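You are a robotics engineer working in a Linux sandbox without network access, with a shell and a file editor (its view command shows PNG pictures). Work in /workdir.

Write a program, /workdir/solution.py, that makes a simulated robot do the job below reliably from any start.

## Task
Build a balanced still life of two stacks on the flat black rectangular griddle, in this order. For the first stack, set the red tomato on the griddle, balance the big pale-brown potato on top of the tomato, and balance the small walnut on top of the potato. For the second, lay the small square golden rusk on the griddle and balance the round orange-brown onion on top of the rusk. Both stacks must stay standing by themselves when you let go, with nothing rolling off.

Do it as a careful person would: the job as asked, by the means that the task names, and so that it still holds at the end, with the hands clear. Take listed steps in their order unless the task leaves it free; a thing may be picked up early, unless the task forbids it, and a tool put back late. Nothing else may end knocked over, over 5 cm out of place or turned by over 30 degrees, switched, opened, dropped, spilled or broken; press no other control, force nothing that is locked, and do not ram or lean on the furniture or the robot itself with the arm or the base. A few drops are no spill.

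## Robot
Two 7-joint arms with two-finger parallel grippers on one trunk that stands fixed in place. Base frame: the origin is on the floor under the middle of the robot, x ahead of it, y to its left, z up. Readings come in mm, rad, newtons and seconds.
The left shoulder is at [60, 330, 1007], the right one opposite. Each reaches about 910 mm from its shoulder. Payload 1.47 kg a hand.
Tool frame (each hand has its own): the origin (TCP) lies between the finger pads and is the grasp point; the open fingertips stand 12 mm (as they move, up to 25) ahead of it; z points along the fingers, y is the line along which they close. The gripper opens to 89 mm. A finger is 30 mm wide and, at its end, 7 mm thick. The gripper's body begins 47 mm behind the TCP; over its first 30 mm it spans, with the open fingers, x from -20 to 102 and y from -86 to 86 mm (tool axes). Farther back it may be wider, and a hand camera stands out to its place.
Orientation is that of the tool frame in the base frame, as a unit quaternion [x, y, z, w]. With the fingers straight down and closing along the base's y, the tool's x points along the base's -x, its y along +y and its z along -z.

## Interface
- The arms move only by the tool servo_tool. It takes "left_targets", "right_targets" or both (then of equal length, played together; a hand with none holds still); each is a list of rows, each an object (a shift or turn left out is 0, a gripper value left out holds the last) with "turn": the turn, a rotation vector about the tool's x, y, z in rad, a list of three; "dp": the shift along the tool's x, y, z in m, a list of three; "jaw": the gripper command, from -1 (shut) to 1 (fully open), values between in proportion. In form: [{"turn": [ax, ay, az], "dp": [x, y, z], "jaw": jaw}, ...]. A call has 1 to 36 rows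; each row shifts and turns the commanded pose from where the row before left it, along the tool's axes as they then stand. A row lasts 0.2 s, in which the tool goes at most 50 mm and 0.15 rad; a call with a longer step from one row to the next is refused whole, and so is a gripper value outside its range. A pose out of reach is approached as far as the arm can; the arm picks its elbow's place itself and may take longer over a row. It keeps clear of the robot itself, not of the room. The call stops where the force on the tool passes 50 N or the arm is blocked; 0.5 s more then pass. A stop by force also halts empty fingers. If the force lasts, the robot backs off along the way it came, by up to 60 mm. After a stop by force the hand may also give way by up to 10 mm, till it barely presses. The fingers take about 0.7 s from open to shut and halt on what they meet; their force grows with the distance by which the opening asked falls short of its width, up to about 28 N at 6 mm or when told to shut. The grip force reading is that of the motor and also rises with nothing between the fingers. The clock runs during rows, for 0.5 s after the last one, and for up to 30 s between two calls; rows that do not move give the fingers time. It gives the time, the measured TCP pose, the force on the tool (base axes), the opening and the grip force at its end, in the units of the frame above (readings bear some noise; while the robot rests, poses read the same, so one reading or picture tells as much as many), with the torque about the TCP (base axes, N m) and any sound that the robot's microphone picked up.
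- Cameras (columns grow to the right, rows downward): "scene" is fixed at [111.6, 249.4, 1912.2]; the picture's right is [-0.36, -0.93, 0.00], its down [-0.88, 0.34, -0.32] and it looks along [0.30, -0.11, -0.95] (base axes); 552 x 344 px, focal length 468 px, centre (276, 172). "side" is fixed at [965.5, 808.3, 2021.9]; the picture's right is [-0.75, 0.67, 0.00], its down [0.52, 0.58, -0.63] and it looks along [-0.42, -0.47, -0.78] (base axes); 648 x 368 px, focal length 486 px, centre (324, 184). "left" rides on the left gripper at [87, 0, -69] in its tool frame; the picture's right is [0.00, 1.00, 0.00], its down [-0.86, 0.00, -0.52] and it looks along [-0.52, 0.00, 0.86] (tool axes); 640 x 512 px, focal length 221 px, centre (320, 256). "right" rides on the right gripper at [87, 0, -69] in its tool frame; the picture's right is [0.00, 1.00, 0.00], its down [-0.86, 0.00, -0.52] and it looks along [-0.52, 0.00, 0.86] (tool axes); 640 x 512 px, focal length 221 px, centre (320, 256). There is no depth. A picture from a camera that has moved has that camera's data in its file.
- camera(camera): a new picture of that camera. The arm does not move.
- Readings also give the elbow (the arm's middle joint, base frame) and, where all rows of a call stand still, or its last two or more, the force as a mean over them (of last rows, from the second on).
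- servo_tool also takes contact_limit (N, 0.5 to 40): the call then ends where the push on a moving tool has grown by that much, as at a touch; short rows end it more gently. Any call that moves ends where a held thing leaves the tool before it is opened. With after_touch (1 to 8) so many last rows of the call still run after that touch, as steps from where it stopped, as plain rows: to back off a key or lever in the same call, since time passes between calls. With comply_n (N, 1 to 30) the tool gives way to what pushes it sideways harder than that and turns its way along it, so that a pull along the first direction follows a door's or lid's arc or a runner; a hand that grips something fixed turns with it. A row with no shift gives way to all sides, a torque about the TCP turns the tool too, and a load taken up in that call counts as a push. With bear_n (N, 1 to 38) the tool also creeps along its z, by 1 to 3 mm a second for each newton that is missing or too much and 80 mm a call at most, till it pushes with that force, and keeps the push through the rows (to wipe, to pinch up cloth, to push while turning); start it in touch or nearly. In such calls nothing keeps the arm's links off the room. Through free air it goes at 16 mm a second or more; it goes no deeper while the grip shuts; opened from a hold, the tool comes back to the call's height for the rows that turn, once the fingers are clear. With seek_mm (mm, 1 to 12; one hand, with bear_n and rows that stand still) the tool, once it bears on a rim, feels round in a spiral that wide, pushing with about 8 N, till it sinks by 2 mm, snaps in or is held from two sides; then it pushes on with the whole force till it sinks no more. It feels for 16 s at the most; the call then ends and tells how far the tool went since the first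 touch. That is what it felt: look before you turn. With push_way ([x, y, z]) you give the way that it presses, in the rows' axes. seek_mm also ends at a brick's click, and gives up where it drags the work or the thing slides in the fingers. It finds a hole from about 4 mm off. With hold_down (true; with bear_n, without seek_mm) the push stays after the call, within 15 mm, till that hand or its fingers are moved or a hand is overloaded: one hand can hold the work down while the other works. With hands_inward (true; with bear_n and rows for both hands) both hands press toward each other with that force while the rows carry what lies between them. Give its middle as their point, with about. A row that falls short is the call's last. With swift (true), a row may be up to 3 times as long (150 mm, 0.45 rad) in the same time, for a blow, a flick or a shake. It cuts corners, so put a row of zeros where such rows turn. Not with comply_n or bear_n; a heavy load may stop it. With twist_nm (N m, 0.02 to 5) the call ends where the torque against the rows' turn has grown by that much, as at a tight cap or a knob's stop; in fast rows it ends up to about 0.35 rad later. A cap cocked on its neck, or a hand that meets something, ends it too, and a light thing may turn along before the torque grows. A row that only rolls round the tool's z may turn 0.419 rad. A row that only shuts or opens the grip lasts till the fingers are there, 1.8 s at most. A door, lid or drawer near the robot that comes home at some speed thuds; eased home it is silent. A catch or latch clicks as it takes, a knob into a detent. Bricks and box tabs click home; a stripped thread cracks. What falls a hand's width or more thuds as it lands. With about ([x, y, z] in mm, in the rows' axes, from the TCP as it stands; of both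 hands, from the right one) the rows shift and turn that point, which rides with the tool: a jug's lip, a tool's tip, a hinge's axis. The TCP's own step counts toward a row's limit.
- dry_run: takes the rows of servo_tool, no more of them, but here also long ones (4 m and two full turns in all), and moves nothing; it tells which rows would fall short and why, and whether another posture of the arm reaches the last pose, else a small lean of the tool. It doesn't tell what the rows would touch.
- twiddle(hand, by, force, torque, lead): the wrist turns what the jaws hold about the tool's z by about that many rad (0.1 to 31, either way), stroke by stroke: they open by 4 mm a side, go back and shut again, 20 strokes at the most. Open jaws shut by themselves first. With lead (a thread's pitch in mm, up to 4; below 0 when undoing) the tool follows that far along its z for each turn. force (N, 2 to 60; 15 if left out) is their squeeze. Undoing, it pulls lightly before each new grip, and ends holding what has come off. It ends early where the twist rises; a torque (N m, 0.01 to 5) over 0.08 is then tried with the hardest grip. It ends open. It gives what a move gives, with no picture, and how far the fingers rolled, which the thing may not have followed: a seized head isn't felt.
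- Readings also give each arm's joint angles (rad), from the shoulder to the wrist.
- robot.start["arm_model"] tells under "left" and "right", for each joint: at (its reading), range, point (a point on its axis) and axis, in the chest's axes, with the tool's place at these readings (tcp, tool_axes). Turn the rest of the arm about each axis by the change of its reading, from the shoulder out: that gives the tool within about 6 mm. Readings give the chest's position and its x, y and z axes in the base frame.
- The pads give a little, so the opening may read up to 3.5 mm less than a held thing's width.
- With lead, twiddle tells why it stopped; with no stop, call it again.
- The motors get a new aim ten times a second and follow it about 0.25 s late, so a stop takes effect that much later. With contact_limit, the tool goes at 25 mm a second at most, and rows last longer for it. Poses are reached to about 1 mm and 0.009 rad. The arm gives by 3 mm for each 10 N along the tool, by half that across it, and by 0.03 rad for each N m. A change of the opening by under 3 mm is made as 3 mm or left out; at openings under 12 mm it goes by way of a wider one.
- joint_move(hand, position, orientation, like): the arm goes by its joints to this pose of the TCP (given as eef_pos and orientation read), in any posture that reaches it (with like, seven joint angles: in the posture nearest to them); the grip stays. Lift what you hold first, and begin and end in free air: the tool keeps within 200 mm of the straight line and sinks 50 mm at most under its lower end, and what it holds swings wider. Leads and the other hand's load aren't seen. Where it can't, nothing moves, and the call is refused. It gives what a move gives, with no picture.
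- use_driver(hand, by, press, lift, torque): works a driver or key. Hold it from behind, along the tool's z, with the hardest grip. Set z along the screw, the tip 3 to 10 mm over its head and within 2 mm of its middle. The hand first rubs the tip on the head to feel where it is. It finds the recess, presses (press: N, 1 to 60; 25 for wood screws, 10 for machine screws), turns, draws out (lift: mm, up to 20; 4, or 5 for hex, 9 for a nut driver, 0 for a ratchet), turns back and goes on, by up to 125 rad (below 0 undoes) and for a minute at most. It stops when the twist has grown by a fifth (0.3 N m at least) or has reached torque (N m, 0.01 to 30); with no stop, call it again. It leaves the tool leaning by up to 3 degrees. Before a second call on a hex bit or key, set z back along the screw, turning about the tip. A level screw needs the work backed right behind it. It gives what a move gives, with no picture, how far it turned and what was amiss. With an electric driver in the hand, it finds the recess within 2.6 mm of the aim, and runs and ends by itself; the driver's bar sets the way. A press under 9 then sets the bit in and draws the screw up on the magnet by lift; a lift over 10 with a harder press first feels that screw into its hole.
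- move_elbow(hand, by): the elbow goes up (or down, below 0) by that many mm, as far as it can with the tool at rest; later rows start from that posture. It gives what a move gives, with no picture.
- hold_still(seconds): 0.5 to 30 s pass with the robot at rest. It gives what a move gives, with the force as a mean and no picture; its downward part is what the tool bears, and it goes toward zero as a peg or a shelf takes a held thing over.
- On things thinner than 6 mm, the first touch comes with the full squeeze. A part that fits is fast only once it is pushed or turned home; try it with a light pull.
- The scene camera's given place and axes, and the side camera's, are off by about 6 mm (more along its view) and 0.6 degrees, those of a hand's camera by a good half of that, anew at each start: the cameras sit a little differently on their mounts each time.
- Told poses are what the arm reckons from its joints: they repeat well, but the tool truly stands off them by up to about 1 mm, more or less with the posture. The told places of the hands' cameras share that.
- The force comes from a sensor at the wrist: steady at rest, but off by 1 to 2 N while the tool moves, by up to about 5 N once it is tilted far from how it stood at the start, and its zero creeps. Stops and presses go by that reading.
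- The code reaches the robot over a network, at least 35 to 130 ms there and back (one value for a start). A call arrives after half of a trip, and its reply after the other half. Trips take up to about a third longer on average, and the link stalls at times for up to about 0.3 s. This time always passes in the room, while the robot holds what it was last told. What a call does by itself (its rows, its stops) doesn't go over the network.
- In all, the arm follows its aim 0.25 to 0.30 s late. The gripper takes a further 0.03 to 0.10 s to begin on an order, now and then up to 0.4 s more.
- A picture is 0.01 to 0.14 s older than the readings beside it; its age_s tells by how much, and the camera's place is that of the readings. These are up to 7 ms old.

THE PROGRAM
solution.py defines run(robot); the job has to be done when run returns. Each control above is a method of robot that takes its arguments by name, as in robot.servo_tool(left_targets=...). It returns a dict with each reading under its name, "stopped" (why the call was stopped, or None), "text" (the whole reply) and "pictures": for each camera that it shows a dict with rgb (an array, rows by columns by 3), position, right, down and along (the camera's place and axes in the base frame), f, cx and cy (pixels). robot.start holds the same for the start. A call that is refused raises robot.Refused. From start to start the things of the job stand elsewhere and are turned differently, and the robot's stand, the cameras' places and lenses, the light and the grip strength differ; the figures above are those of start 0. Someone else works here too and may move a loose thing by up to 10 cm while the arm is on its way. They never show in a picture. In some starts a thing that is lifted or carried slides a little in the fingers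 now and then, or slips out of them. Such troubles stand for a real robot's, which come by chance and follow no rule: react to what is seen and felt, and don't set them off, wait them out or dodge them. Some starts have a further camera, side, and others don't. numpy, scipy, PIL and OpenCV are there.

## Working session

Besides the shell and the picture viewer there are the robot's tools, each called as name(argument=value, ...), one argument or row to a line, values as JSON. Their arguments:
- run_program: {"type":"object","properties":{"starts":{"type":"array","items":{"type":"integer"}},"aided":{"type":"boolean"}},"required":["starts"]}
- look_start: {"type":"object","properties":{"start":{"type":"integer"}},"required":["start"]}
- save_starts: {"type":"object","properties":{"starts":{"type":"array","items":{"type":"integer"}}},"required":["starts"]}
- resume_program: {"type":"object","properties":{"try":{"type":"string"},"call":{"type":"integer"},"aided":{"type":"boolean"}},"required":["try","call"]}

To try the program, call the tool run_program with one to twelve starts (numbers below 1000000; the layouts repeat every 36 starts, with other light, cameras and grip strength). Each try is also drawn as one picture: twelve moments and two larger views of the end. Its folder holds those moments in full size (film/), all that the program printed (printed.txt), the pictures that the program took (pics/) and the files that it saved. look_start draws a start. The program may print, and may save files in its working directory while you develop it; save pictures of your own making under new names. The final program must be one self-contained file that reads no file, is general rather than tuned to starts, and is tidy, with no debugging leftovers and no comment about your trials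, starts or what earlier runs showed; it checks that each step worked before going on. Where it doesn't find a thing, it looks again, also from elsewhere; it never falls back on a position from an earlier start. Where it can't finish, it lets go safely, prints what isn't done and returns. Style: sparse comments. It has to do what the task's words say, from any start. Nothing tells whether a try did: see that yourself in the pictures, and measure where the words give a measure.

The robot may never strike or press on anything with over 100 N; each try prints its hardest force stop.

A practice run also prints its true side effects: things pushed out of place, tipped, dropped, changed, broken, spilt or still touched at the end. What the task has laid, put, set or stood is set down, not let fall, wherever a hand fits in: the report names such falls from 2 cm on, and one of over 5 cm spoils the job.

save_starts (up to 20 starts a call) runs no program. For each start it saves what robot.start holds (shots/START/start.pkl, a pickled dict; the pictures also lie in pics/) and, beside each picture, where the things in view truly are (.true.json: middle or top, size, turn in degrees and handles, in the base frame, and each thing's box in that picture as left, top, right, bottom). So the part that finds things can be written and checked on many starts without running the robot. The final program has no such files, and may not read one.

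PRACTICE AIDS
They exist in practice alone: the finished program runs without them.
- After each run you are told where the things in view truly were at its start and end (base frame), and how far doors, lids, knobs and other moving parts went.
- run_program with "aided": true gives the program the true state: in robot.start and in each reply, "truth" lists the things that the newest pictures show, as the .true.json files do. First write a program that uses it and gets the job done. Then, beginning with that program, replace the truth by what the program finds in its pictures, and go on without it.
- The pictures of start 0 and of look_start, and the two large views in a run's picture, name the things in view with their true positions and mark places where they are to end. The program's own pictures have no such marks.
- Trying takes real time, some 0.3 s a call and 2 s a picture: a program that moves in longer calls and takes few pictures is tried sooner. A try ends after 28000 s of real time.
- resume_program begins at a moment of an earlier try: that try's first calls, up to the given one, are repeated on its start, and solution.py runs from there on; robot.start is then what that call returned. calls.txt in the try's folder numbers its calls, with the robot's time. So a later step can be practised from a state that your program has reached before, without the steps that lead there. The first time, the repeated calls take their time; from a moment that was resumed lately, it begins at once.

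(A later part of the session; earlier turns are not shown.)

run_program(
  starts=[0,2,4,8,15,21,25],
  aided=true,
)

```text
start 0: the program ran to its end; ended at 435 s after 258 calls; force stops 0; side effects: none; picture: runs/016_start0/film.png
truly, at the start (base frame, mm): tomato middle [261.0, 201.0, 911.0], turned -36.0 degrees; iron griddle middle [539.0, 156.0, 901.0], turned 4.0 degrees; potato middle [264.0, 102.0, 914.0], turned 80.0 degrees; walnut middle [269.0, 299.0, 905.0], turned 0.0 degrees; hard rusk middle [686.0, 367.0, 902.0], turned -159.0 degrees; onion middle [784.0, 319.0, 920.0], turned 9.0 degrees; roaster lid middle [380.0, 469.0, 1005.0], turned -160.0 degrees; oval roaster middle [380.0, 469.0, 923.0], turned -160.0 degrees
truly, at the end (base frame, mm): tomato middle [426.0, 149.0, 915.0], turned 57.0 degrees; iron griddle middle [539.0, 156.0, 901.0], turned 4.0 degrees; potato middle [421.0, 147.0, 960.0], turned 45.0 degrees; walnut middle [419.0, 148.0, 997.0], turned 60.0 degrees; hard rusk middle [598.0, 158.0, 906.0], turned -180.0 degrees; onion middle [596.0, 158.0, 948.0], turned 0.0 degrees; roaster lid middle [380.0, 469.0, 1005.0], turned -160.0 degrees; oval roaster middle [380.0, 469.0, 923.0], turned -160.0 degrees
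truly, parts that move: cooker igniter button slides from 0 (shut) to 5 (open) mm: -0 at the start, -0 to -0 on the way, -0 at the end; front left ring knob turns from 0 (shut) to 180 (open) degrees: -0 at the start, -0 to -0 on the way, -0 at the end; back left ring knob turns from 0 (shut) to 180 (open) degrees: -0 at the start, -0 to -0 on the way, -0 at the end; back right ring knob turns from 0 (shut) to 180 (open) degrees: -0 at the start, -0 to -0 on the way, -0 at the end; front right ring knob turns from 0 (shut) to 180 (open) degrees: -0 at the start, -0 to -0 on the way, -0 at the end
Both stacks stand.

start 2: the program ran to its end; ended at 662 s after 532 calls; force stops 0; side effects: none; picture: runs/016_start2/film.png
truly, at the start (base frame, mm): tomato middle [349.0, 278.0, 911.0], turned 3.0 degrees; iron griddle middle [600.0, 293.0, 901.0], turned 0.0 degrees; potato middle [319.0, 188.0, 914.0], turned 48.0 degrees; walnut middle [319.0, 393.0, 905.0], turned 0.0 degrees; hard rusk middle [722.0, 447.0, 902.0], turned -67.0 degrees; onion middle [838.0, 443.0, 920.0], turned 101.0 degrees; roaster lid middle [430.0, 563.0, 1005.0], turned -160.0 degrees; oval roaster middle [430.0, 563.0, 923.0], turned -160.0 degrees; stock pot middle [755.0, 653.0, 975.0], turned 10.0 degrees
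truly, at the end (base frame, mm): tomato middle [489.0, 291.0, 915.0], turned 61.0 degrees; iron griddle middle [600.0, 293.0, 901.0], turned 0.0 degrees; potato middle [480.0, 285.0, 959.0], turned 33.0 degrees; walnut middle [485.0, 281.0, 996.0], turned 92.0 degrees; hard rusk middle [669.0, 295.0, 906.0], turned -58.0 degrees; onion middle [838.0, 443.0, 920.0], turned 101.0 degrees; roaster lid middle [430.0, 563.0, 1005.0], turned -160.0 degrees
truly, parts that move: cooker igniter button slides from 0 (shut) to 5 (open) mm: -0 at the start, -0 to -0 on the way, -0 at the end; front left ring knob turns from 0 (shut) to 180 (open) degrees: -0 at the start, -0 to -0 on the way, -0 at the end; back left ring knob turns from 0 (shut) to 180 (open) degrees: -0 at the start, -0 to -0 on the way, -0 at the end; back right ring knob turns from 0 (shut) to 180 (open) degrees: -0 at the start, -0 to -0 on the way, -0 at the end
Setback: the arm did not get there (stopped in row 5 (left hand): the held thing left the tool; the commanded pose is now the measured one)
Setback: the rusk would not come to rest in its place
Setback: the rusk would not come to rest in its place
Setback: the rusk would not come to rest in its place
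Setback: the rusk would not come to rest in its place
Setback: the rusk would not come to rest in its place
Setback: the rusk would not come to rest in its place
Setback: the rusk would not come to rest in its place
Setback: the rusk would not come to rest in its place
Not in place: rusk, onion

start 4: the program ran to its end; ended at 497 s after 288 calls; force stops 0; side effects: none; picture: runs/016_start4/film.png
truly, at the start (base frame, mm): tomato middle [308.0, 192.0, 911.0], turned 101.0 degrees; iron griddle middle [600.0, 210.0, 901.0], turned 0.0 degrees; potato middle [329.0, 121.0, 914.0], turned 0.0 degrees; walnut middle [319.0, 310.0, 905.0], turned 0.0 degrees; hard rusk middle [748.0, 362.0, 902.0], turned -60.0 degrees; onion middle [841.0, 372.0, 920.0], turned 163.0 degrees; roaster lid middle [430.0, 480.0, 1005.0], turned -160.0 degrees; oval roaster middle [430.0, 480.0, 923.0], turned -160.0 degrees; stock pot middle [755.0, 570.0, 975.0], turned 10.0 degrees
truly, at the end (base frame, mm): tomato middle [487.0, 206.0, 915.0], turned -120.0 degrees; iron griddle middle [600.0, 210.0, 901.0], turned 0.0 degrees; potato middle [492.0, 209.0, 960.0], turned -152.0 degrees; walnut middle [490.0, 213.0, 997.0], turned 82.0 degrees; hard rusk middle [659.0, 209.0, 906.0], turned -75.0 degrees; onion middle [661.0, 208.0, 948.0], turned 179.0 degrees; roaster lid middle [430.0, 480.0, 1005.0], turned -160.0 degrees; oval roaster middle [430.0, 480.0, 923.0], turned -160.0 degrees
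truly, parts that move: cooker igniter button slides from 0 (shut) to 5 (open) mm: -0 at the start, -0 to -0 on the way, -0 at the end; front left ring knob turns from 0 (shut) to 180 (open) degrees: -0 at the start, -0 to -0 on the way, -0 at the end; back left ring knob turns from 0 (shut) to 180 (open) degrees: -0 at the start, -0 to -0 on the way, -0 at the end; back right ring knob turns from 0 (shut) to 180 (open) degrees: -0 at the start, -0 to -0 on the way, -0 at the end
Setback: the arm did not get there (stopped in row 15 (left hand): the held thing left the tool; the commanded pose is now the measured one)
Both stacks stand.

start 8: the program ran to its end; ended at 518 s after 301 calls; force stops 0; side effects: none; picture: runs/016_start8/film.png
truly, at the start (base frame, mm): tomato middle [292.0, 261.0, 911.0], turned 17.0 degrees; iron griddle middle [550.0, 238.0, 901.0], turned 0.0 degrees; potato middle [266.0, 110.0, 914.0], turned -55.0 degrees; walnut middle [269.0, 338.0, 905.0], turned 0.0 degrees; hard rusk middle [798.0, 308.0, 902.0], turned 166.0 degrees; onion middle [792.0, 375.0, 920.0], turned 1.0 degrees; roaster lid middle [380.0, 508.0, 1005.0], turned -160.0 degrees; oval roaster middle [380.0, 508.0, 923.0], turned -160.0 degrees; oven knob middle [629.0, -360.0, 745.0], turned to -0.0 degrees (shut 0.0, open 210.0); front right ring knob middle [629.0, -285.0, 745.0], turned to -0.0 degrees (shut 0.0, open 180.0); back right ring knob middle [629.0, -210.0, 745.0], turned to -0.0 degrees (shut 0.0, open 180.0); back left ring knob middle [629.0, -135.0, 745.0], turned to -0.0 degrees (shut 0.0, open 180.0)
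truly, at the end (base frame, mm): tomato middle [440.0, 240.0, 915.0], turned 52.0 degrees; iron griddle middle [550.0, 238.0, 901.0], turned 0.0 degrees; potato middle [377.0, 166.0, 928.0], turned 31.0 degrees; walnut middle [269.0, 338.0, 905.0], turned 0.0 degrees; hard rusk middle [550.0, 207.0, 906.0], turned 166.0 degrees; onion middle [550.0, 207.0, 948.0], turned -79.0 degrees; roaster lid middle [380.0, 508.0, 1005.0], turned -160.0 degrees; oval roaster middle [380.0, 508.0, 923.0], turned -160.0 degrees
truly, parts that move: oven knob turns from 0 (shut) to 210 (open) degrees: -0 at the start, -0 to -0 on the way, -0 at the end; front right ring knob turns from 0 (shut) to 180 (open) degrees: -0 at the start, -0 to -0 on the way, -0 at the end; back right ring knob turns from 0 (shut) to 180 (open) degrees: -0 at the start, -0 to -0 on the way, -0 at the end; back left ring knob turns from 0 (shut) to 180 (open) degrees: -0 at the start, -0 to -0 on the way, -0 at the end; cooker igniter button slides from 0 (shut) to 5 (open) mm: -0 at the start, -0 to -0 on the way, -0 at the end; front left ring knob turns from 0 (shut) to 180 (open) degrees: -0 at the start, -0 to -0 on the way, -0 at the end
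Setback: the arm did not get there (stopped in row 12 (left hand): the held thing left the tool; the commanded pose is now the measured one)
Setback: there is no room to take the potato
Setback: there is no room to take the potato
Setback: there is no room to take the potato
Setback: there is no room to take the potato
Setback: there is no room to take the potato
Setback: there is no room to take the potato
Not in place: potato, walnut

start 15: the program ran to its end; ended at 434 s after 264 calls; force stops 0; side effects: none; picture: runs/016_start15/film.png
truly, at the start (base frame, mm): tomato middle [362.0, -50.0, 911.0], turned 33.0 degrees; iron griddle middle [557.0, -220.0, 901.0], turned -45.0 degrees; potato middle [275.0, -111.0, 914.0], turned -99.0 degrees; walnut middle [430.0, 49.0, 905.0], turned -45.0 degrees; hard rusk middle [793.0, -221.0, 902.0], turned -153.0 degrees; onion middle [859.0, -304.0, 920.0], turned -112.0 degrees; roaster lid middle [628.0, 91.0, 1005.0], turned 155.0 degrees; oval roaster middle [628.0, 91.0, 923.0], turned 155.0 degrees
truly, at the end (base frame, mm): tomato middle [476.0, -135.0, 915.0], turned 96.0 degrees; iron griddle middle [557.0, -220.0, 901.0], turned -45.0 degrees; potato middle [527.0, -224.0, 921.0], turned 7.0 degrees; walnut middle [430.0, 49.0, 905.0], turned -45.0 degrees; hard rusk middle [639.0, -305.0, 906.0], turned -165.0 degrees; onion middle [639.0, -306.0, 948.0], turned -104.0 degrees; roaster lid middle [628.0, 91.0, 1005.0], turned 155.0 degrees
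truly, parts that move: front left ring knob turns from 0 (shut) to 180 (open) degrees: -0 at the start, -0 to -0 on the way, -0 at the end; back left ring knob turns from 0 (shut) to 180 (open) degrees: -0 at the start, -0 to -0 on the way, -0 at the end; back right ring knob turns from 0 (shut) to 180 (open) degrees: -0 at the start, -0 to -0 on the way, -0 at the end
Setback: the potato slipped out of the fingers
Setback: there is no room to take the potato
Setback: there is no room to take the potato
Setback: there is no room to take the potato
Setback: there is no room to take the potato
Setback: there is no room to take the potato
Setback: there is no room to take the potato
Not in place: potato, walnut

start 21: the program ran to its end; ended at 467 s after 277 calls; force stops 0; side effects: none; picture: runs/016_start21/film.png
truly, at the start (base frame, mm): tomato middle [445.0, 90.0, 911.0], turned 106.0 degrees; iron griddle middle [550.0, 236.0, 901.0], turned 0.0 degrees; potato middle [275.0, 117.0, 914.0], turned -98.0 degrees; walnut middle [269.0, 336.0, 905.0], turned 0.0 degrees; hard rusk middle [678.0, 415.0, 902.0], turned -128.0 degrees; onion middle [782.0, 385.0, 920.0], turned 78.0 degrees; roaster lid middle [380.0, 506.0, 1005.0], turned -160.0 degrees; oval roaster middle [380.0, 506.0, 923.0], turned -160.0 degrees; stock pot middle [705.0, 596.0, 975.0], turned 10.0 degrees
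truly, at the end (base frame, mm): tomato middle [438.0, 231.0, 915.0], turned -120.0 degrees; iron griddle middle [550.0, 236.0, 901.0], turned 0.0 degrees; potato middle [441.0, 233.0, 960.0], turned -135.0 degrees; walnut middle [438.0, 236.0, 997.0], turned 89.0 degrees; hard rusk middle [608.0, 235.0, 906.0], turned -45.0 degrees; onion middle [607.0, 233.0, 948.0], turned 60.0 degrees; roaster lid middle [380.0, 506.0, 1005.0], turned -160.0 degrees
truly, parts that move: cooker igniter button slides from 0 (shut) to 5 (open) mm: -0 at the start, -0 to -0 on the way, -0 at the end; front left ring knob turns from 0 (shut) to 180 (open) degrees: -0 at the start, -0 to -0 on the way, -0 at the end; back left ring knob turns from 0 (shut) to 180 (open) degrees: -0 at the start, -0 to -0 on the way, -0 at the end; back right ring knob turns from 0 (shut) to 180 (open) degrees: -0 at the start, -0 to -0 on the way, -0 at the end; front right ring knob turns from 0 (shut) to 180 (open) degrees: -0 at the start, -0 to -0 on the way, -0 at the end
Setback: the walnut is no longer where it was
Both stacks stand.

start 25: the program ran to its end; ended at 454 s after 276 calls; force stops 0; side effects: none; picture: runs/016_start25/film.png
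truly, at the start (base frame, mm): tomato middle [293.0, 180.0, 911.0], turned 177.0 degrees; iron griddle middle [550.0, 180.0, 901.0], turned 0.0 degrees; potato middle [279.0, 91.0, 914.0], turned 0.0 degrees; walnut middle [269.0, 280.0, 905.0], turned 0.0 degrees; hard rusk middle [650.0, 340.0, 902.0], turned 0.0 degrees; onion middle [743.0, 341.0, 920.0], turned -20.0 degrees; roaster lid middle [382.0, 458.0, 1005.0], turned -162.0 degrees; oval roaster middle [382.0, 458.0, 923.0], turned -162.0 degrees; stock pot middle [705.0, 540.0, 975.0], turned 10.0 degrees
truly, at the end (base frame, mm): tomato middle [442.0, 168.0, 915.0], turned -110.0 degrees; iron griddle middle [550.0, 180.0, 901.0], turned 0.0 degrees; potato middle [384.0, 201.0, 916.0], turned -115.0 degrees; walnut middle [269.0, 280.0, 905.0], turned 0.0 degrees; hard rusk middle [609.0, 176.0, 906.0], turned 0.0 degrees; onion middle [609.0, 176.0, 948.0], turned 30.0 degrees; roaster lid middle [382.0, 458.0, 1005.0], turned -162.0 degrees; oval roaster middle [382.0, 458.0, 923.0], turned -162.0 degrees
truly, parts that move: cooker igniter button slides from 0 (shut) to 5 (open) mm: -0 at the start, -0 to -0 on the way, -0 at the end; front left ring knob turns from 0 (shut) to 180 (open) degrees: -0 at the start, -0 to -0 on the way, -0 at the end; back left ring knob turns from 0 (shut) to 180 (open) degrees: -0 at the start, -0 to -0 on the way, -0 at the end; back right ring knob turns from 0 (shut) to 180 (open) degrees: -0 at the start, -0 to -0 on the way, -0 at the end
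Setback: the potato slipped out of the fingers
Setback: there is no room to take the potato
Setback: there is no room to take the potato
Setback: there is no room to take the potato
Setback: there is no room to take the potato
Setback: there is no room to take the potato
Setback: there is no room to take the potato
Not in place: potato, walnut
```

```bash
cd /workdir/runs; tail -qn1 016*/log.txt | tr '\n' ' '; echo; grep -h REL 016*/log.txt | cut -c11-; for s in 8 15 25; do echo == $s; grep -m1 -B7 -A9 "SETBACK" 016_start$s/log.txt | grep -v "step SETBACK" | cut -c6-165; done
```

```text
 712  435 end MB 260  712  434 end MB 259 1252  662 end MB 257  779  467 end MB 259  747  454 end MB 257  805  497 end MB 256  869  518 end MB 257 
before REL potato [-3.9  2.3 46. ] yaw -11 tilt 9/7
step potato stands True REL potato [-4.4  3.1 45. ] yaw -11 tilt 9/7
before REL walnut [-0.7  0.7 37. ] yaw 15 tilt 3/9
step walnut stands True REL walnut [-0.7  2.1 37. ] yaw 15 tilt 4/9
before REL onion [ 1. -0. 42.] yaw 179 tilt 15/0
step onion stands True REL onion [ 2. -0. 42.] yaw -180 tilt 16/0
before REL onion [ 0.  0. 42.] yaw 60 tilt 12/0
step onion stands True REL onion [ 0.3  1.  42. ] yaw 60 tilt 11/0
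before REL potato [-1.8  1.3 46. ] yaw -31 tilt 6/7
step potato stands True REL potato [-4.2  3.4 45. ] yaw -29 tilt 9/7
before REL walnut [-0.3  1.4 38. ] yaw 59 tilt 13/9
step walnut stands True REL walnut [ 2.2 -6.  36. ] yaw 60 tilt 9/9
before REL potato [-1.7 -1.  46. ] yaw -15 tilt 7/7
step potato stands True REL potato [-3.2  1.6 45. ] yaw -15 tilt 9/7
before REL walnut [-0.7 -0.7 38. ] yaw -139 tilt 5/9
step walnut stands True REL walnut [-0.  -4.2 37. ] yaw -136 tilt 7/9
before REL onion [-0.7 -2.1 42. ] yaw 104 tilt 16/0
step onion stands True REL onion [ 0.7 -2.1 42. ] yaw 104 tilt 16/0
before REL onion [ 0.  0. 42.] yaw 31 tilt 18/0
step onion stands True REL onion [ 0.  0. 42.] yaw 29 tilt 16/0
before REL potato [-4.1  1.2 46. ] yaw -33 tilt 5/7
step potato stands True REL potato [-5.1  2.8 45. ] yaw -31 tilt 9/7
before REL walnut [-1.8 -1.3 37. ] yaw -131 tilt 4/9
step walnut stands True REL walnut [-0.1 -4.5 37. ] yaw -126 tilt 9/9
before REL onion [ 2.7  2.4 42. ] yaw -104 tilt 18/0
step onion stands True REL onion [ 1.5  1.7 42. ] yaw -105 tilt 16/0
before REL onion [109.  100.3  22. ] yaw 165 tilt 17/0
before REL onion [ 0.  0. 42.] yaw 116 tilt 18/0
step onion stands True REL onion [ 0.  0. 42.] yaw 114 tilt 16/0
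== 8
 167 route via z 992 -> [291. 138. 994.]
 173 confirm #38 True potato at [291. 138. 914.] err [ 0.4 -0.6 -0.3] dyaw 0 tilt 0/0 n4 e1.03
 176 confirm #39 True potato at [291. 138. 914.] err [ 0.4 -0.6 -0.3] dyaw 0 tilt 1/0 n5 e0.96
 178 confirm #40 True potato at [291. 139. 914.] err [ 0.4 -0.5 -0.3] dyaw 0 tilt 1/0 n6 e0.94
 181 set_gap 55.0 -> 57.3 F 18.3
 183 weigh_up #41 slid False at [291. 138. 943.] err [ 0.8 -0.1 -0.8] dyaw 0 tilt 1/0 e0.51 sh 0.44 grip [-1.1 -0.1  5.8] F18.0 gap 57.3
 186 move FAIL [ 396.  203. 1003.] lean [ 0.1 -0.   0. ] spin 1.1 off [-22.9 -14.1 -11. ] J [ 0.4 -0.4  0.1  2.4 -0.1  1.2  0.9] | ["left joints allow a turn ab
 186 travel SETBACK the arm did not get there (stopped in row 12 (left hand): the held thing left the tool; the commanded pose is now the measured one)
 192 route via z 991 -> [353. 238. 977.]
 203 study #45 True potato at [378. 166. 927.] err [ 0.6 -0.1 -0.7] dyaw -13 tilt 52/53 n3 e1.47
 207 route via z 1030 -> [439. 121. 991.]
 210 route via z 1005 -> [393. 240. 991.]
 217 route via z 1008 -> [245. 181. 968.]
 223 study #48 True potato at [378. 166. 927.] err [ 0.9 -0.  -0.6] dyaw -13 tilt 52/53 n3 e1.32
== 15
 160 confirm #40 True potato at [ 275. -111.  915.] err [-0.4  0.   0.6] dyaw 0 tilt 0/0 n6 e1.13
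 163 set_gap 55.3 -> 57.2 F 17.5
 164 weigh_up #41 slid False at [ 274. -111.  944.] err [-0.3  0.1 -0.1] dyaw 0 tilt 1/0 e1.10 sh 0.45 grip [ 1.1 -0.1  6.8] F17.7 gap 57.2
 164 route via z 965 -> [ 480.  -89. 1005.]
 173 weigh_up #42 slid False at [480. -90. 998.] err [-0.4  0.7  0.1] dyaw 0 tilt 8/8 e1.05 sh 0.45 0.48 grip [1.2 0.2 6.6] F17.8 gap 57.2
 173 confirm #42 True tomato at [ 474. -142.  917.] err [-1.4  0.3  2.1] dyaw 0 tilt 0/7 n4 e2.18
 174 weigh_up #43 slid False at [ 474. -145.  970.] err [-0.5  0.9 -0.3] dyaw 0 tilt 8/8 e1.05 sh 0.45 0.48 grip [1.2 0.2 6.6] F17.4 gap 57.2
 188 touch_down SETBACK the potato slipped out of the fingers
 197 route via z 992 -> [ 462. -182.  978.]
 201 route via z 992 -> [ 459. -188.  978.]
 210 study #47 True potato at [ 526. -223.  922.] err [-0.6  0.7  0.6] dyaw -8 tilt 83/84 n3 e1.33
 225 study #50 True potato at [ 527. -223.  922.] err [-0.2  0.7  0.8] dyaw -8 tilt 83/84 n3 e1.29
 230 route via z 1000 -> [ 523. -299.  985.]
 236 route via z 1000 -> [ 436. -198. 1025.]
== 25
 171 route via z 991 -> [ 448.  200. 1012.]
 178 weigh_up #42 slid False at [ 472.  225. 1000.] err [ 2.6 -7.7  4.8] dyaw -44 tilt 7/49 e2.83 sh 0.51 0.55 grip [-25.6  -0.9  25. ] F18.9 gap 58.8
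 178 confirm #42 True tomato at [439. 174. 918.] err [ 0.4 -1.4  3.4] dyaw 4 tilt 0/7 n4 e2.09
 179 weigh_up #43 slid False at [441. 176. 973.] err [ 2.7 -7.7  4.9] dyaw -43 tilt 8/53 e3.09 sh 0.55 0.49 grip [-25.7  -1.   24.3] F18.3 gap 58.3
 182 touch_down True off [0.1 0.  5.6] F [0.7 1.8]
 182 weigh_up #44 slid False at [440. 175. 972.] err [ 2.  -9.8  4.7] dyaw -46 tilt 9/55 e3.49 sh 0.55 0.47 grip [-24.7  -1.3  22.5] F17.9 gap 58.3
 184 weigh_up #45 slid False at [441. 176. 972.] err [  2.  -10.9   4.9] dyaw -46 tilt 9/57 e3.61 sh 0.55 0.47 grip [-24.2  -1.4  22.2] F18.5 gap 58.3
 187 touch_down SETBACK the potato slipped out of the fingers
 195 route via z 994 -> [308. 214. 980.]
 203 route via z 994 -> [456. 184. 980.]
 207 study #49 True potato at [384. 201. 918.] err [-0.2 -0.2  1.9] dyaw -121 tilt 167/167 n3 e1.18
 210 route via z 1021 -> [312. 176. 981.]
 220 route via z 996 -> [ 466.  154. 1021.]
 227 study #52 True potato at [384. 201. 918.] err [-0.3 -0.2  1.8] dyaw -108 tilt 166/167 n3 e1.26
```

```bash
cd /workdir/runs; for s in 2 4; do echo == $s; grep -m1 -B4 -A24 "SETBACK" 016_start$s/log.txt | grep -v "step SETBACK\|route" | cut -c6-165 | head -$((s==2?26:12)); done; grep -h "slid True" 016*/log.txt | cut -c6-140
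```

```text
== 2
 167 confirm #42 True potato at [319. 187. 914.] err [ 0.1 -0.7  0.2] dyaw 0 tilt 2/0 n6 e1.37
 170 set_gap 55.2 -> 59.2 F 17.4
 172 weigh_up #43 slid False at [319. 186. 944.] err [-0.1 -1.6 -1. ] dyaw 0 tilt 1/0 e0.55 sh 0.44 grip [-0.8  0.   5.2] F17.5 gap 59.2
 173 move FAIL [ 438.  262. 1003.] lean [ 0.1 -0.1  0. ] spin 0.7 off [-18.8 -12.2  -9.2] J [-0.5 -0.5  0.7  2.3  0.2  1.2  0.6] | ["left joints allow a turn ab
 173 travel SETBACK the arm did not get there (stopped in row 5 (left hand): the held thing left the tool; the commanded pose is now the measured one)
 191 study #47 True potato at [310. 184. 914.] err [-0.5 -0.8  0.3] dyaw 0 tilt 0/0 n3 e1.55
 191 grasp potato spin 112 tilt 0 spare 16 flat [487.4 288.1 937.8]
 202 confirm #48 True potato at [310. 184. 914.] err [-0.5 -0.8  0.3] dyaw 0 tilt 0/0 n4 e1.63
 204 confirm #49 True potato at [311. 184. 914.] err [-0.5 -0.7  0.3] dyaw 0 tilt 0/0 n5 e1.43
 207 confirm #50 True potato at [310. 184. 914.] err [-0.5 -0.7  0.3] dyaw 0 tilt 0/0 n6 e1.40
 209 set_gap 54.9 -> 58.8 F 18.5
 211 weigh_up #51 slid False at [310. 184. 944.] err [ 0.4 -0.6 -0. ] dyaw 0 tilt 1/0 e0.72 sh 0.45 grip [-0.8  0.2  5.3] F18.8 gap 58.8
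 214 weigh_up #52 slid True at [437. 260. 997.] err [0.5 0.1 0.2] dyaw 0 tilt 5/4 e0.71 sh 0.41 grip [-2.3  1.1  5. ] F23.0 gap 56.0
 214 confirm #52 True tomato at [488. 291. 916.] err [-0.1 -0.4  1.5] dyaw -2 tilt 1/7 n4 e1.88
 215 weigh_up #53 slid False at [487. 289. 969.] err [ 0.7 -0.2  0.6] dyaw 0 tilt 7/6 e0.71 sh 0.41 grip [-2.3  1.1  5. ] F23.9 gap 56.0
 226 touch_down True off [ 0.   0.6 -1.2] F [-1.5 -1.5 -1.3 -1.2 -1.3 -0.8 -0.6]
 226 weigh_up #54 slid False at [487. 289. 962.] err [ 0.6 -0.6  0.5] dyaw 0 tilt 7/6 e0.71 sh 0.41 grip [-2.3  1.1  5. ] F23.2 gap 56.0
 226 before REL potato [-1.8  1.3 46. ] yaw -31 tilt 6/7
 233 release done
 249 study #57 True potato at [484. 288. 960.] err [-0.2 -0.9  0.4] dyaw 0 tilt 10/9 n3 e1.47
 249 step potato stands True REL potato [-4.2  3.4 45. ] yaw -29 tilt 9/7
 260 study #60 True walnut at [320. 393. 905.] err [ 0.5 -0.5 -0.4] dyaw 1 tilt 3/0 n3 e1.23
 260 grasp walnut spin -133 tilt 0 spare 16 flat [483.9 286.6 982.1]
 265 confirm #61 True walnut at [319. 393. 905.] err [ 0.5 -0.4 -0.4] dyaw 1 tilt 3/0 n4 e1.40
 267 confirm #62 True walnut at [319. 393. 905.] err [ 0.4 -0.4 -0.2] dyaw 1 tilt 4/0 n5 e1.37
 270 confirm #63 True walnut at [319. 393. 905.] err [ 0.3 -0.4 -0.2] dyaw 1 tilt 4/0 n6 e1.37
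== 4
 181 set_gap 55.2 -> 57.2 F 18.2
 183 weigh_up #41 slid False at [329. 120. 945.] err [-0.2 -0.1  0.7] dyaw 0 tilt 1/0 e0.60 sh 0.58 grip [1.5 0.3 5.2] F18.0 gap 57.2
 188 move FAIL [ 522.  253. 1003.] lean [-0.1  0.   0. ] spin -2.0 off [-77.2 -52.7  -5.1] J [ 0.8 -0.3 -0.4  2.2 -0.   1.2 -0.9] | ["left joints allow a turn a
 188 travel SETBACK the arm did not get there (stopped in row 15 (left hand): the held thing left the tool; the commanded pose is now the measured one)
 213 study #45 True potato at [449. 160. 919.] err [-0.2 -0.1  0.5] dyaw 0 tilt 0/0 n3 e1.13
 213 grasp potato spin 104 tilt 0 spare 16 flat [487.  207.4 938.1]
 223 confirm #46 True potato at [449. 160. 919.] err [-0.2 -0.2  0.6] dyaw 0 tilt 0/0 n4 e1.10
 225 confirm #47 True potato at [449. 160. 919.] err [-0.2 -0.2  0.6] dyaw 0 tilt 0/0 n5 e1.01
 228 confirm #48 True potato at [449. 160. 919.] err [-0.2 -0.2  0.7] dyaw 0 tilt 0/0 n6 e1.00
 231 set_gap 54.9 -> 58.7 F 17.2
 232 weigh_up #49 slid False at [449. 160. 948.] err [-0.3 -0.2  0.2] dyaw 0 tilt 0/0 e1.08 sh 0.60 grip [ 0.4 -0.1  6.1] F17.2 gap 58.7
 236 weigh_up #50 slid False at [441. 181. 998.] err [-1.  -1.1  0.8] dyaw 1 tilt 7/5 e2.04 sh 0.60 0.62 grip [ 1.2 -0.3  6.1] F15.7 gap 57.2
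 118 weigh_up #29 slid True at [453. 252. 950.] err [0.7 2.1 2.1] dyaw 9 tilt 8/13 e1.27 sh 0.57 grip [ 3.  -1.2 12.9] F5.5 gap 45.2
 214 weigh_up #52 slid True at [437. 260. 997.] err [0.5 0.1 0.2] dyaw 0 tilt 5/4 e0.71 sh 0.41 grip [-2.3  1.1  5. ] F23.0 gap 56.0
 278 weigh_up #65 slid True at [ 440.  315. 1035.] err [ 1.6 -2.8  2. ] dyaw -1 tilt 4/2 e1.02 sh 0.52 grip [ 3.   0.6 11.9] F17.3 gap 
 345 weigh_up #78 slid True at [609. 278. 936.] err [ 1.  -1.   1.6] dyaw -1 tilt 20/1 e0.30 sh 0.75 grip [ 0.   0.5 24.4] F18.3 gap 44
 171 weigh_up #41 slid True at [256.  87. 927.] err [2.3 7.  5.3] dyaw -52 tilt 32/33 e3.52 sh 0.51 grip [-24.5  -0.7  24.2] F17.7 gap 
```

```bash
cd /workdir/dev; wc -l src/*.py; cat src/a_head.py; cat src/c_arm.py
```

```text
  123 src/a_head.py
  105 src/b_things.py
  168 src/c_arm.py
   88 src/d_view.py
  102 src/e_find.py
  147 src/f_fit.py
  169 src/g_room.py
  181 src/h_plan.py
  413 src/i_job.py
 1496 total
"""Builds two balanced stacks on the griddle: tomato, potato, walnut; then rusk, onion.

Lengths are in mm and angles in rad. A frame is a place with a rotation matrix.
"""
from dataclasses import dataclass, field, replace
from functools import lru_cache
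from itertools import combinations, product

import cv2
import numpy as np
from scipy import ndimage
from scipy.spatial import ConvexHull
from scipy.spatial.transform import Rotation

UP = np.array([0.0, 0.0, 1.0])
CORNERS = np.array(list(np.ndindex(2, 2, 2)))
FINGERS_DOWN = np.diag([1.0, -1.0, -1.0])
CAMERA_IN_TOOL = np.array([87.0, 0.0, -69.0])
FULL_GAP = 88.8
LENS_SPREAD = np.array([2.5, 2.5, 3.0, 0.007, 0.007, 0.007, 0.3])
LOOSE = (15.0, 15.0, 15.0, 0.15, 0.15, 0.15)
SPIN_LIMIT = 2.45
WRIST_REACH = (215.0, 628.0)
GRIP_TILTS = (-0.6, -0.3, 0.0, 0.25, 0.45, 0.6, 0.75, 0.9)
GRIDDLE = np.array([420.0, 200.0, 22.0])
GRIDDLE_FLOOR = 4.0


class Setback(Exception):
    """A step did not work out; the job goes on from a fresh look."""


# ---------------------------------------------------------------- geometry

def unit(v):
    return v / np.linalg.norm(v, axis=-1, keepdims=True)


def wrap(angle):
    return (angle + np.pi) % (2 * np.pi) - np.pi


def heading(v):
    return np.arctan2(v[1], v[0])


def level(angle):
    return np.array([np.cos(angle), np.sin(angle), 0.0])


def directions(count):
    z = 1 - (2 * np.arange(count) + 1) / count
    angle = np.arange(count) * np.pi * (3 - np.sqrt(5))
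    return np.c_[np.sqrt(1 - z ** 2) * np.cos(angle), np.sqrt(1 - z ** 2) * np.sin(angle), z]


def turned(vector):
    return cv2.Rodrigues(np.asarray(vector, float))[0]


def yawed(angle):
    return turned(UP * angle)


def turn_of(rot):
    return Rotation.from_matrix(rot).as_rotvec()


def swing(a, b):
    """Rotation vector of the shortest turn from direction a to direction b."""
    axis = np.cross(a, b)
    sine = np.linalg.norm(axis)
    return axis / sine * np.arctan2(sine, a @ b) if sine > 1e-9 else np.zeros(3)


def tool_axes(yaw, tilt=0.0):
    """Camera side toward yaw; a positive tilt points the fingers that way, camera on top."""
    return yawed(yaw) @ turned([0, -tilt, 0]) @ FINGERS_DOWN


def fingertip(gap):
    """How far the fingertips stand ahead of the TCP; they swing on 55 mm links."""
    return np.sqrt(55.0 ** 2 - (gap / 2 - 9.0) ** 2) - 30.0


@dataclass
class Frame:
    pos: np.ndarray = field(default_factory=lambda: np.zeros(3))
    rot: np.ndarray = field(default_factory=lambda: np.eye(3))

    def __matmul__(self, other):
        return Frame(self.pos + self.rot @ other.pos, self.rot @ other.rot)

    def inverse(self):
        return Frame(-self.rot.T @ self.pos, self.rot.T)

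    def to_outer(self, points):
        return points @ self.rot.T + self.pos

    def to_inner(self, points):
        return (points - self.pos) @ self.rot

    def shifted(self, by):
        return Frame(self.pos + by, self.rot)

    def moved(self, x=0.0, z=0.0):
        return self.shifted(self.rot @ [x, 0.0, z])

    def nudged(self, step):
        return Frame(self.pos + step[:3], turned(step[3:]) @ self.rot)

    def apart(self, other):
        return np.linalg.norm(self.pos - other.pos), np.linalg.norm(turn_of(self.rot.T @ other.rot))

    @property
    def yaw(self):
        return heading(turned(swing(self.rot[:, 2], UP)) @ self.rot[:, 0])

    @property
    def tilt(self):
        return np.arccos(np.clip(self.rot[2, 2], -1, 1))


# ---------------------------------------------------------------- arms

class Arm:
    """One arm: its kinematics, its moves and its camera."""

    def __init__(self, robot, side):
        self.robot, self.side, self.reply = robot, side, robot.start
        model = robot.start["arm_model"][side]
        chest = Frame(np.array(robot.start["chest position"]), np.array(robot.start["chest axes"]).T)
        self.zero, self.limits = np.array(model["at"]), np.array(model["range"])
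        self.pivots = chest.to_outer(np.array(model["point"]))
        self.axes = unit(np.array(model["axis"]) @ chest.rot.T)
        self.tool_at_zero = Frame(chest.to_outer(np.array(model["tcp"])), self.tool.rot)
        self.shoulder = self.pivots[0]
        self.roll_sign = -np.sign(self.axes[6] @ self.tool.rot[:, 2])
        self.aim = self.tool
        self.lens_error = np.zeros(7)

    def reading(self, name):
        return np.array(self.reply[f"{self.side}_{name}"], float)

    @property
    def tool(self):
        return Frame(self.reading("eef_pos"), Rotation.from_quat(self.reading("orientation")).as_matrix())

    @property
    def gap(self):
        return float(self.reading("finger_gap"))

    def forward(self, joints):
        moved, pivots, axes = Frame(), [], []
        for pivot, axis, angle in zip(self.pivots, self.axes, joints - self.zero):
            pivots.append(moved.to_outer(pivot))
            axes.append(moved.rot @ axis)
            rot = turned(axis * angle)
            moved = moved @ Frame(pivot - rot @ pivot, rot)
        return moved @ self.tool_at_zero, np.array(pivots), np.array(axes)

    def bearing(self, pos):
        return heading(pos - self.shoulder)

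    def split(self, frame):
        """The tool's lean from the vertical, and its spin away from 'camera outward'."""
        lean = swing(-UP, frame.rot[:, 2])
        return lean, wrap(heading(turned(-lean) @ frame.rot[:, 0]) - self.bearing(frame.pos))

    def wrist(self, frame):
        """Where the wrist joint stands for that tool frame, near enough for planning."""
        axis = frame.rot[:, 2]
        flange = frame.pos - 247.0 * axis
        out = level(self.bearing(flange)) + 0.3 * UP * np.linalg.norm(axis[:2])
        return flange - 76.0 * unit(out - axis * (out @ axis))

    def strain(self, frame):
        """How awkward that tool frame is for the arm; infinite where it is out of reach."""
        span = self.wrist(frame) - self.shoulder
        length = np.linalg.norm(span)
        lean, spin = self.split(frame)
        radius = min(np.linalg.norm((frame.moved(z=z).pos - self.shoulder)[:2]) for z in (0, -247))
        margin = min(length - WRIST_REACH[0], WRIST_REACH[1] - length, radius - 175)
        if margin < 0 or abs(spin) > SPIN_LIMIT:
            return np.inf
        return 0.2 * spin ** 2 + 1.5 * np.linalg.norm(lean) + max(0.0, 1 - margin / 30)

    def reaches(self, frame):
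        return self.strain(frame) < np.inf

    def within_reach(self, frame):
        """The frame, drawn in or pushed out on its level till the arm can take it."""
        out = level(self.bearing(frame.pos))
        shifted = (frame.shifted(out * by) for by in sorted(range(-300, 200, 10), key=abs))
        return next(filter(self.reaches, shifted), frame)

    def elbow(self, wrist):
        span = wrist - self.shoulder
        length = np.linalg.norm(span)
        along = np.clip((298.0 ** 2 - 351.0 ** 2 + length ** 2) / (2 * length), -298, 298)
        way = span / length
        return self.shoulder + along * way + np.sqrt(298.0 ** 2 - along ** 2) * unit(UP - way * way[2])

    def posture(self, frame):
        """Joint angles for that tool frame with the elbow straight up."""
        joints = np.array([self.axes[0, 2] * self.bearing(frame.pos), 0, 0, 1.5, 0, 1.5,
                           self.roll_sign * self.split(frame)[1]])
        free = [0, 1, 3, 4, 5, 6]
        for _ in range(30):
            tool, pivots, axes = self.forward(joints)
            miss = np.r_[(frame.pos - tool.pos) / 300, turn_of(frame.rot @ tool.rot.T)]
            slope = np.c_[np.cross(axes, tool.pos - pivots) / 300, axes].T[:, free]
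            joints[free] += np.clip(np.linalg.solve(slope.T @ slope + 1e-3 * np.eye(6), slope.T @ miss), -0.3, 0.3)
        return np.clip(joints, *self.limits.T)

    def between(self, start, goal, shares, spin=None):
        """Frames on the straight way, the spin staying inside the last joint's range."""
        (lean0, spin0), (lean1, spin1) = self.split(start), self.split(goal)
        if spin is not None:
            spin0 = spin + wrap(spin0 - spin)
        frames = []
        for s in shares:
            pos = start.pos + s * (goal.pos - start.pos)
            yaw = self.bearing(pos) + spin0 + s * (spin1 - spin0)
            frames.append(Frame(pos, turned(lean0 + s * (lean1 - lean0)) @ tool_axes(yaw)))
        return frames

    def take(self, reply):
        self.reply = reply
        offset, angle = self.aim.apart(self.tool)
        if reply["stopped"] or offset > 2.5 or angle > 0.02:
            self.aim = self.tool
        return not reply["stopped"]

    def play(self, rows, **options):
        for first in range(0, len(rows), 36):
            reply = self.robot.servo_tool(**{f"{self.side}_targets": rows[first:first + 36]}, **options)
            if reply["stopped"]:
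                break
        return self.take(reply)

    def move(self, goal, step=45.0, gap=None, rest=1, **options):
        """An eased straight move; tells whether the tool arrived."""
        spin = self.roll_sign * self.reading("joint angles")[6]
        probe = [self.aim] + self.between(self.aim, goal, np.linspace(0, 1, 9)[1:], spin)
        length, angle = np.sum([a.apart(b) for a, b in zip(probe, probe[1:])], axis=0)
        count = max(1, int(np.ceil(1.3 * max(length / step, angle / min(0.13, step / 200)))))
        while True:
            t = np.arange(1, count + 1) / count
            frames = [self.aim] + self.between(self.aim, goal, t - np.sin(2 * np.pi * t) * 0.04, spin)
            steps = [a.inverse() @ b for a, b in zip(frames, frames[1:])]
            if all(s.apart(Frame())[0] < 49 and s.apart(Frame())[1] < 0.147 for s in steps):
                break
            count += 1
        rows = [{"dp": (s.pos / 1000).tolist(), "turn": turn_of(s.rot).tolist()} for s in steps]
        if gap is not None:
            rows[0]["jaw"] = self.jaw(gap)
        self.aim = goal
        unhindered = self.play(rows + [{}] * rest, **options)
        offset, angle = goal.apart(self.tool)
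        return unhindered and offset < 4 and angle < 0.04

    def sink(self, by):
        """A short step straight down; gives the mean upward force after it."""
        self.aim = self.aim.shifted(-UP * by)
        self.play([{"dp": (-self.aim.rot[2] * by / 1000).tolist()}] + [{}] * 3)
        return self.reply.get(f"{self.side}_mean force", self.reading("contact_force"))[2]

    def move_by_joints(self, goal):
        """Also brings the elbow up and the last joint away from its ends."""
        try:
            self.take(self.robot.joint_move(
                hand=self.side, position=goal.pos.tolist(), like=self.posture(goal).tolist(),
                orientation=Rotation.from_matrix(goal.rot).as_quat().tolist()))
        except self.robot.Refused:
            pass
        return goal.apart(self.tool)[0] < 10 or self.move(goal)

    @staticmethod
    def jaw(gap):
        return float(np.clip(2 * gap / FULL_GAP - 1, -1, 1))

    def set_gap(self, gap, step=3.2):
        count = max(1, int(abs(gap - self.gap) / step))
        gaps = np.linspace(self.gap, gap, count + 1)[1:]
        self.play([{"jaw": self.jaw(g)} for g in gaps] + [{}] * 3)

    def look(self):
        return View(self.robot.camera(camera=self.side)["pictures"][self.side], self)
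```

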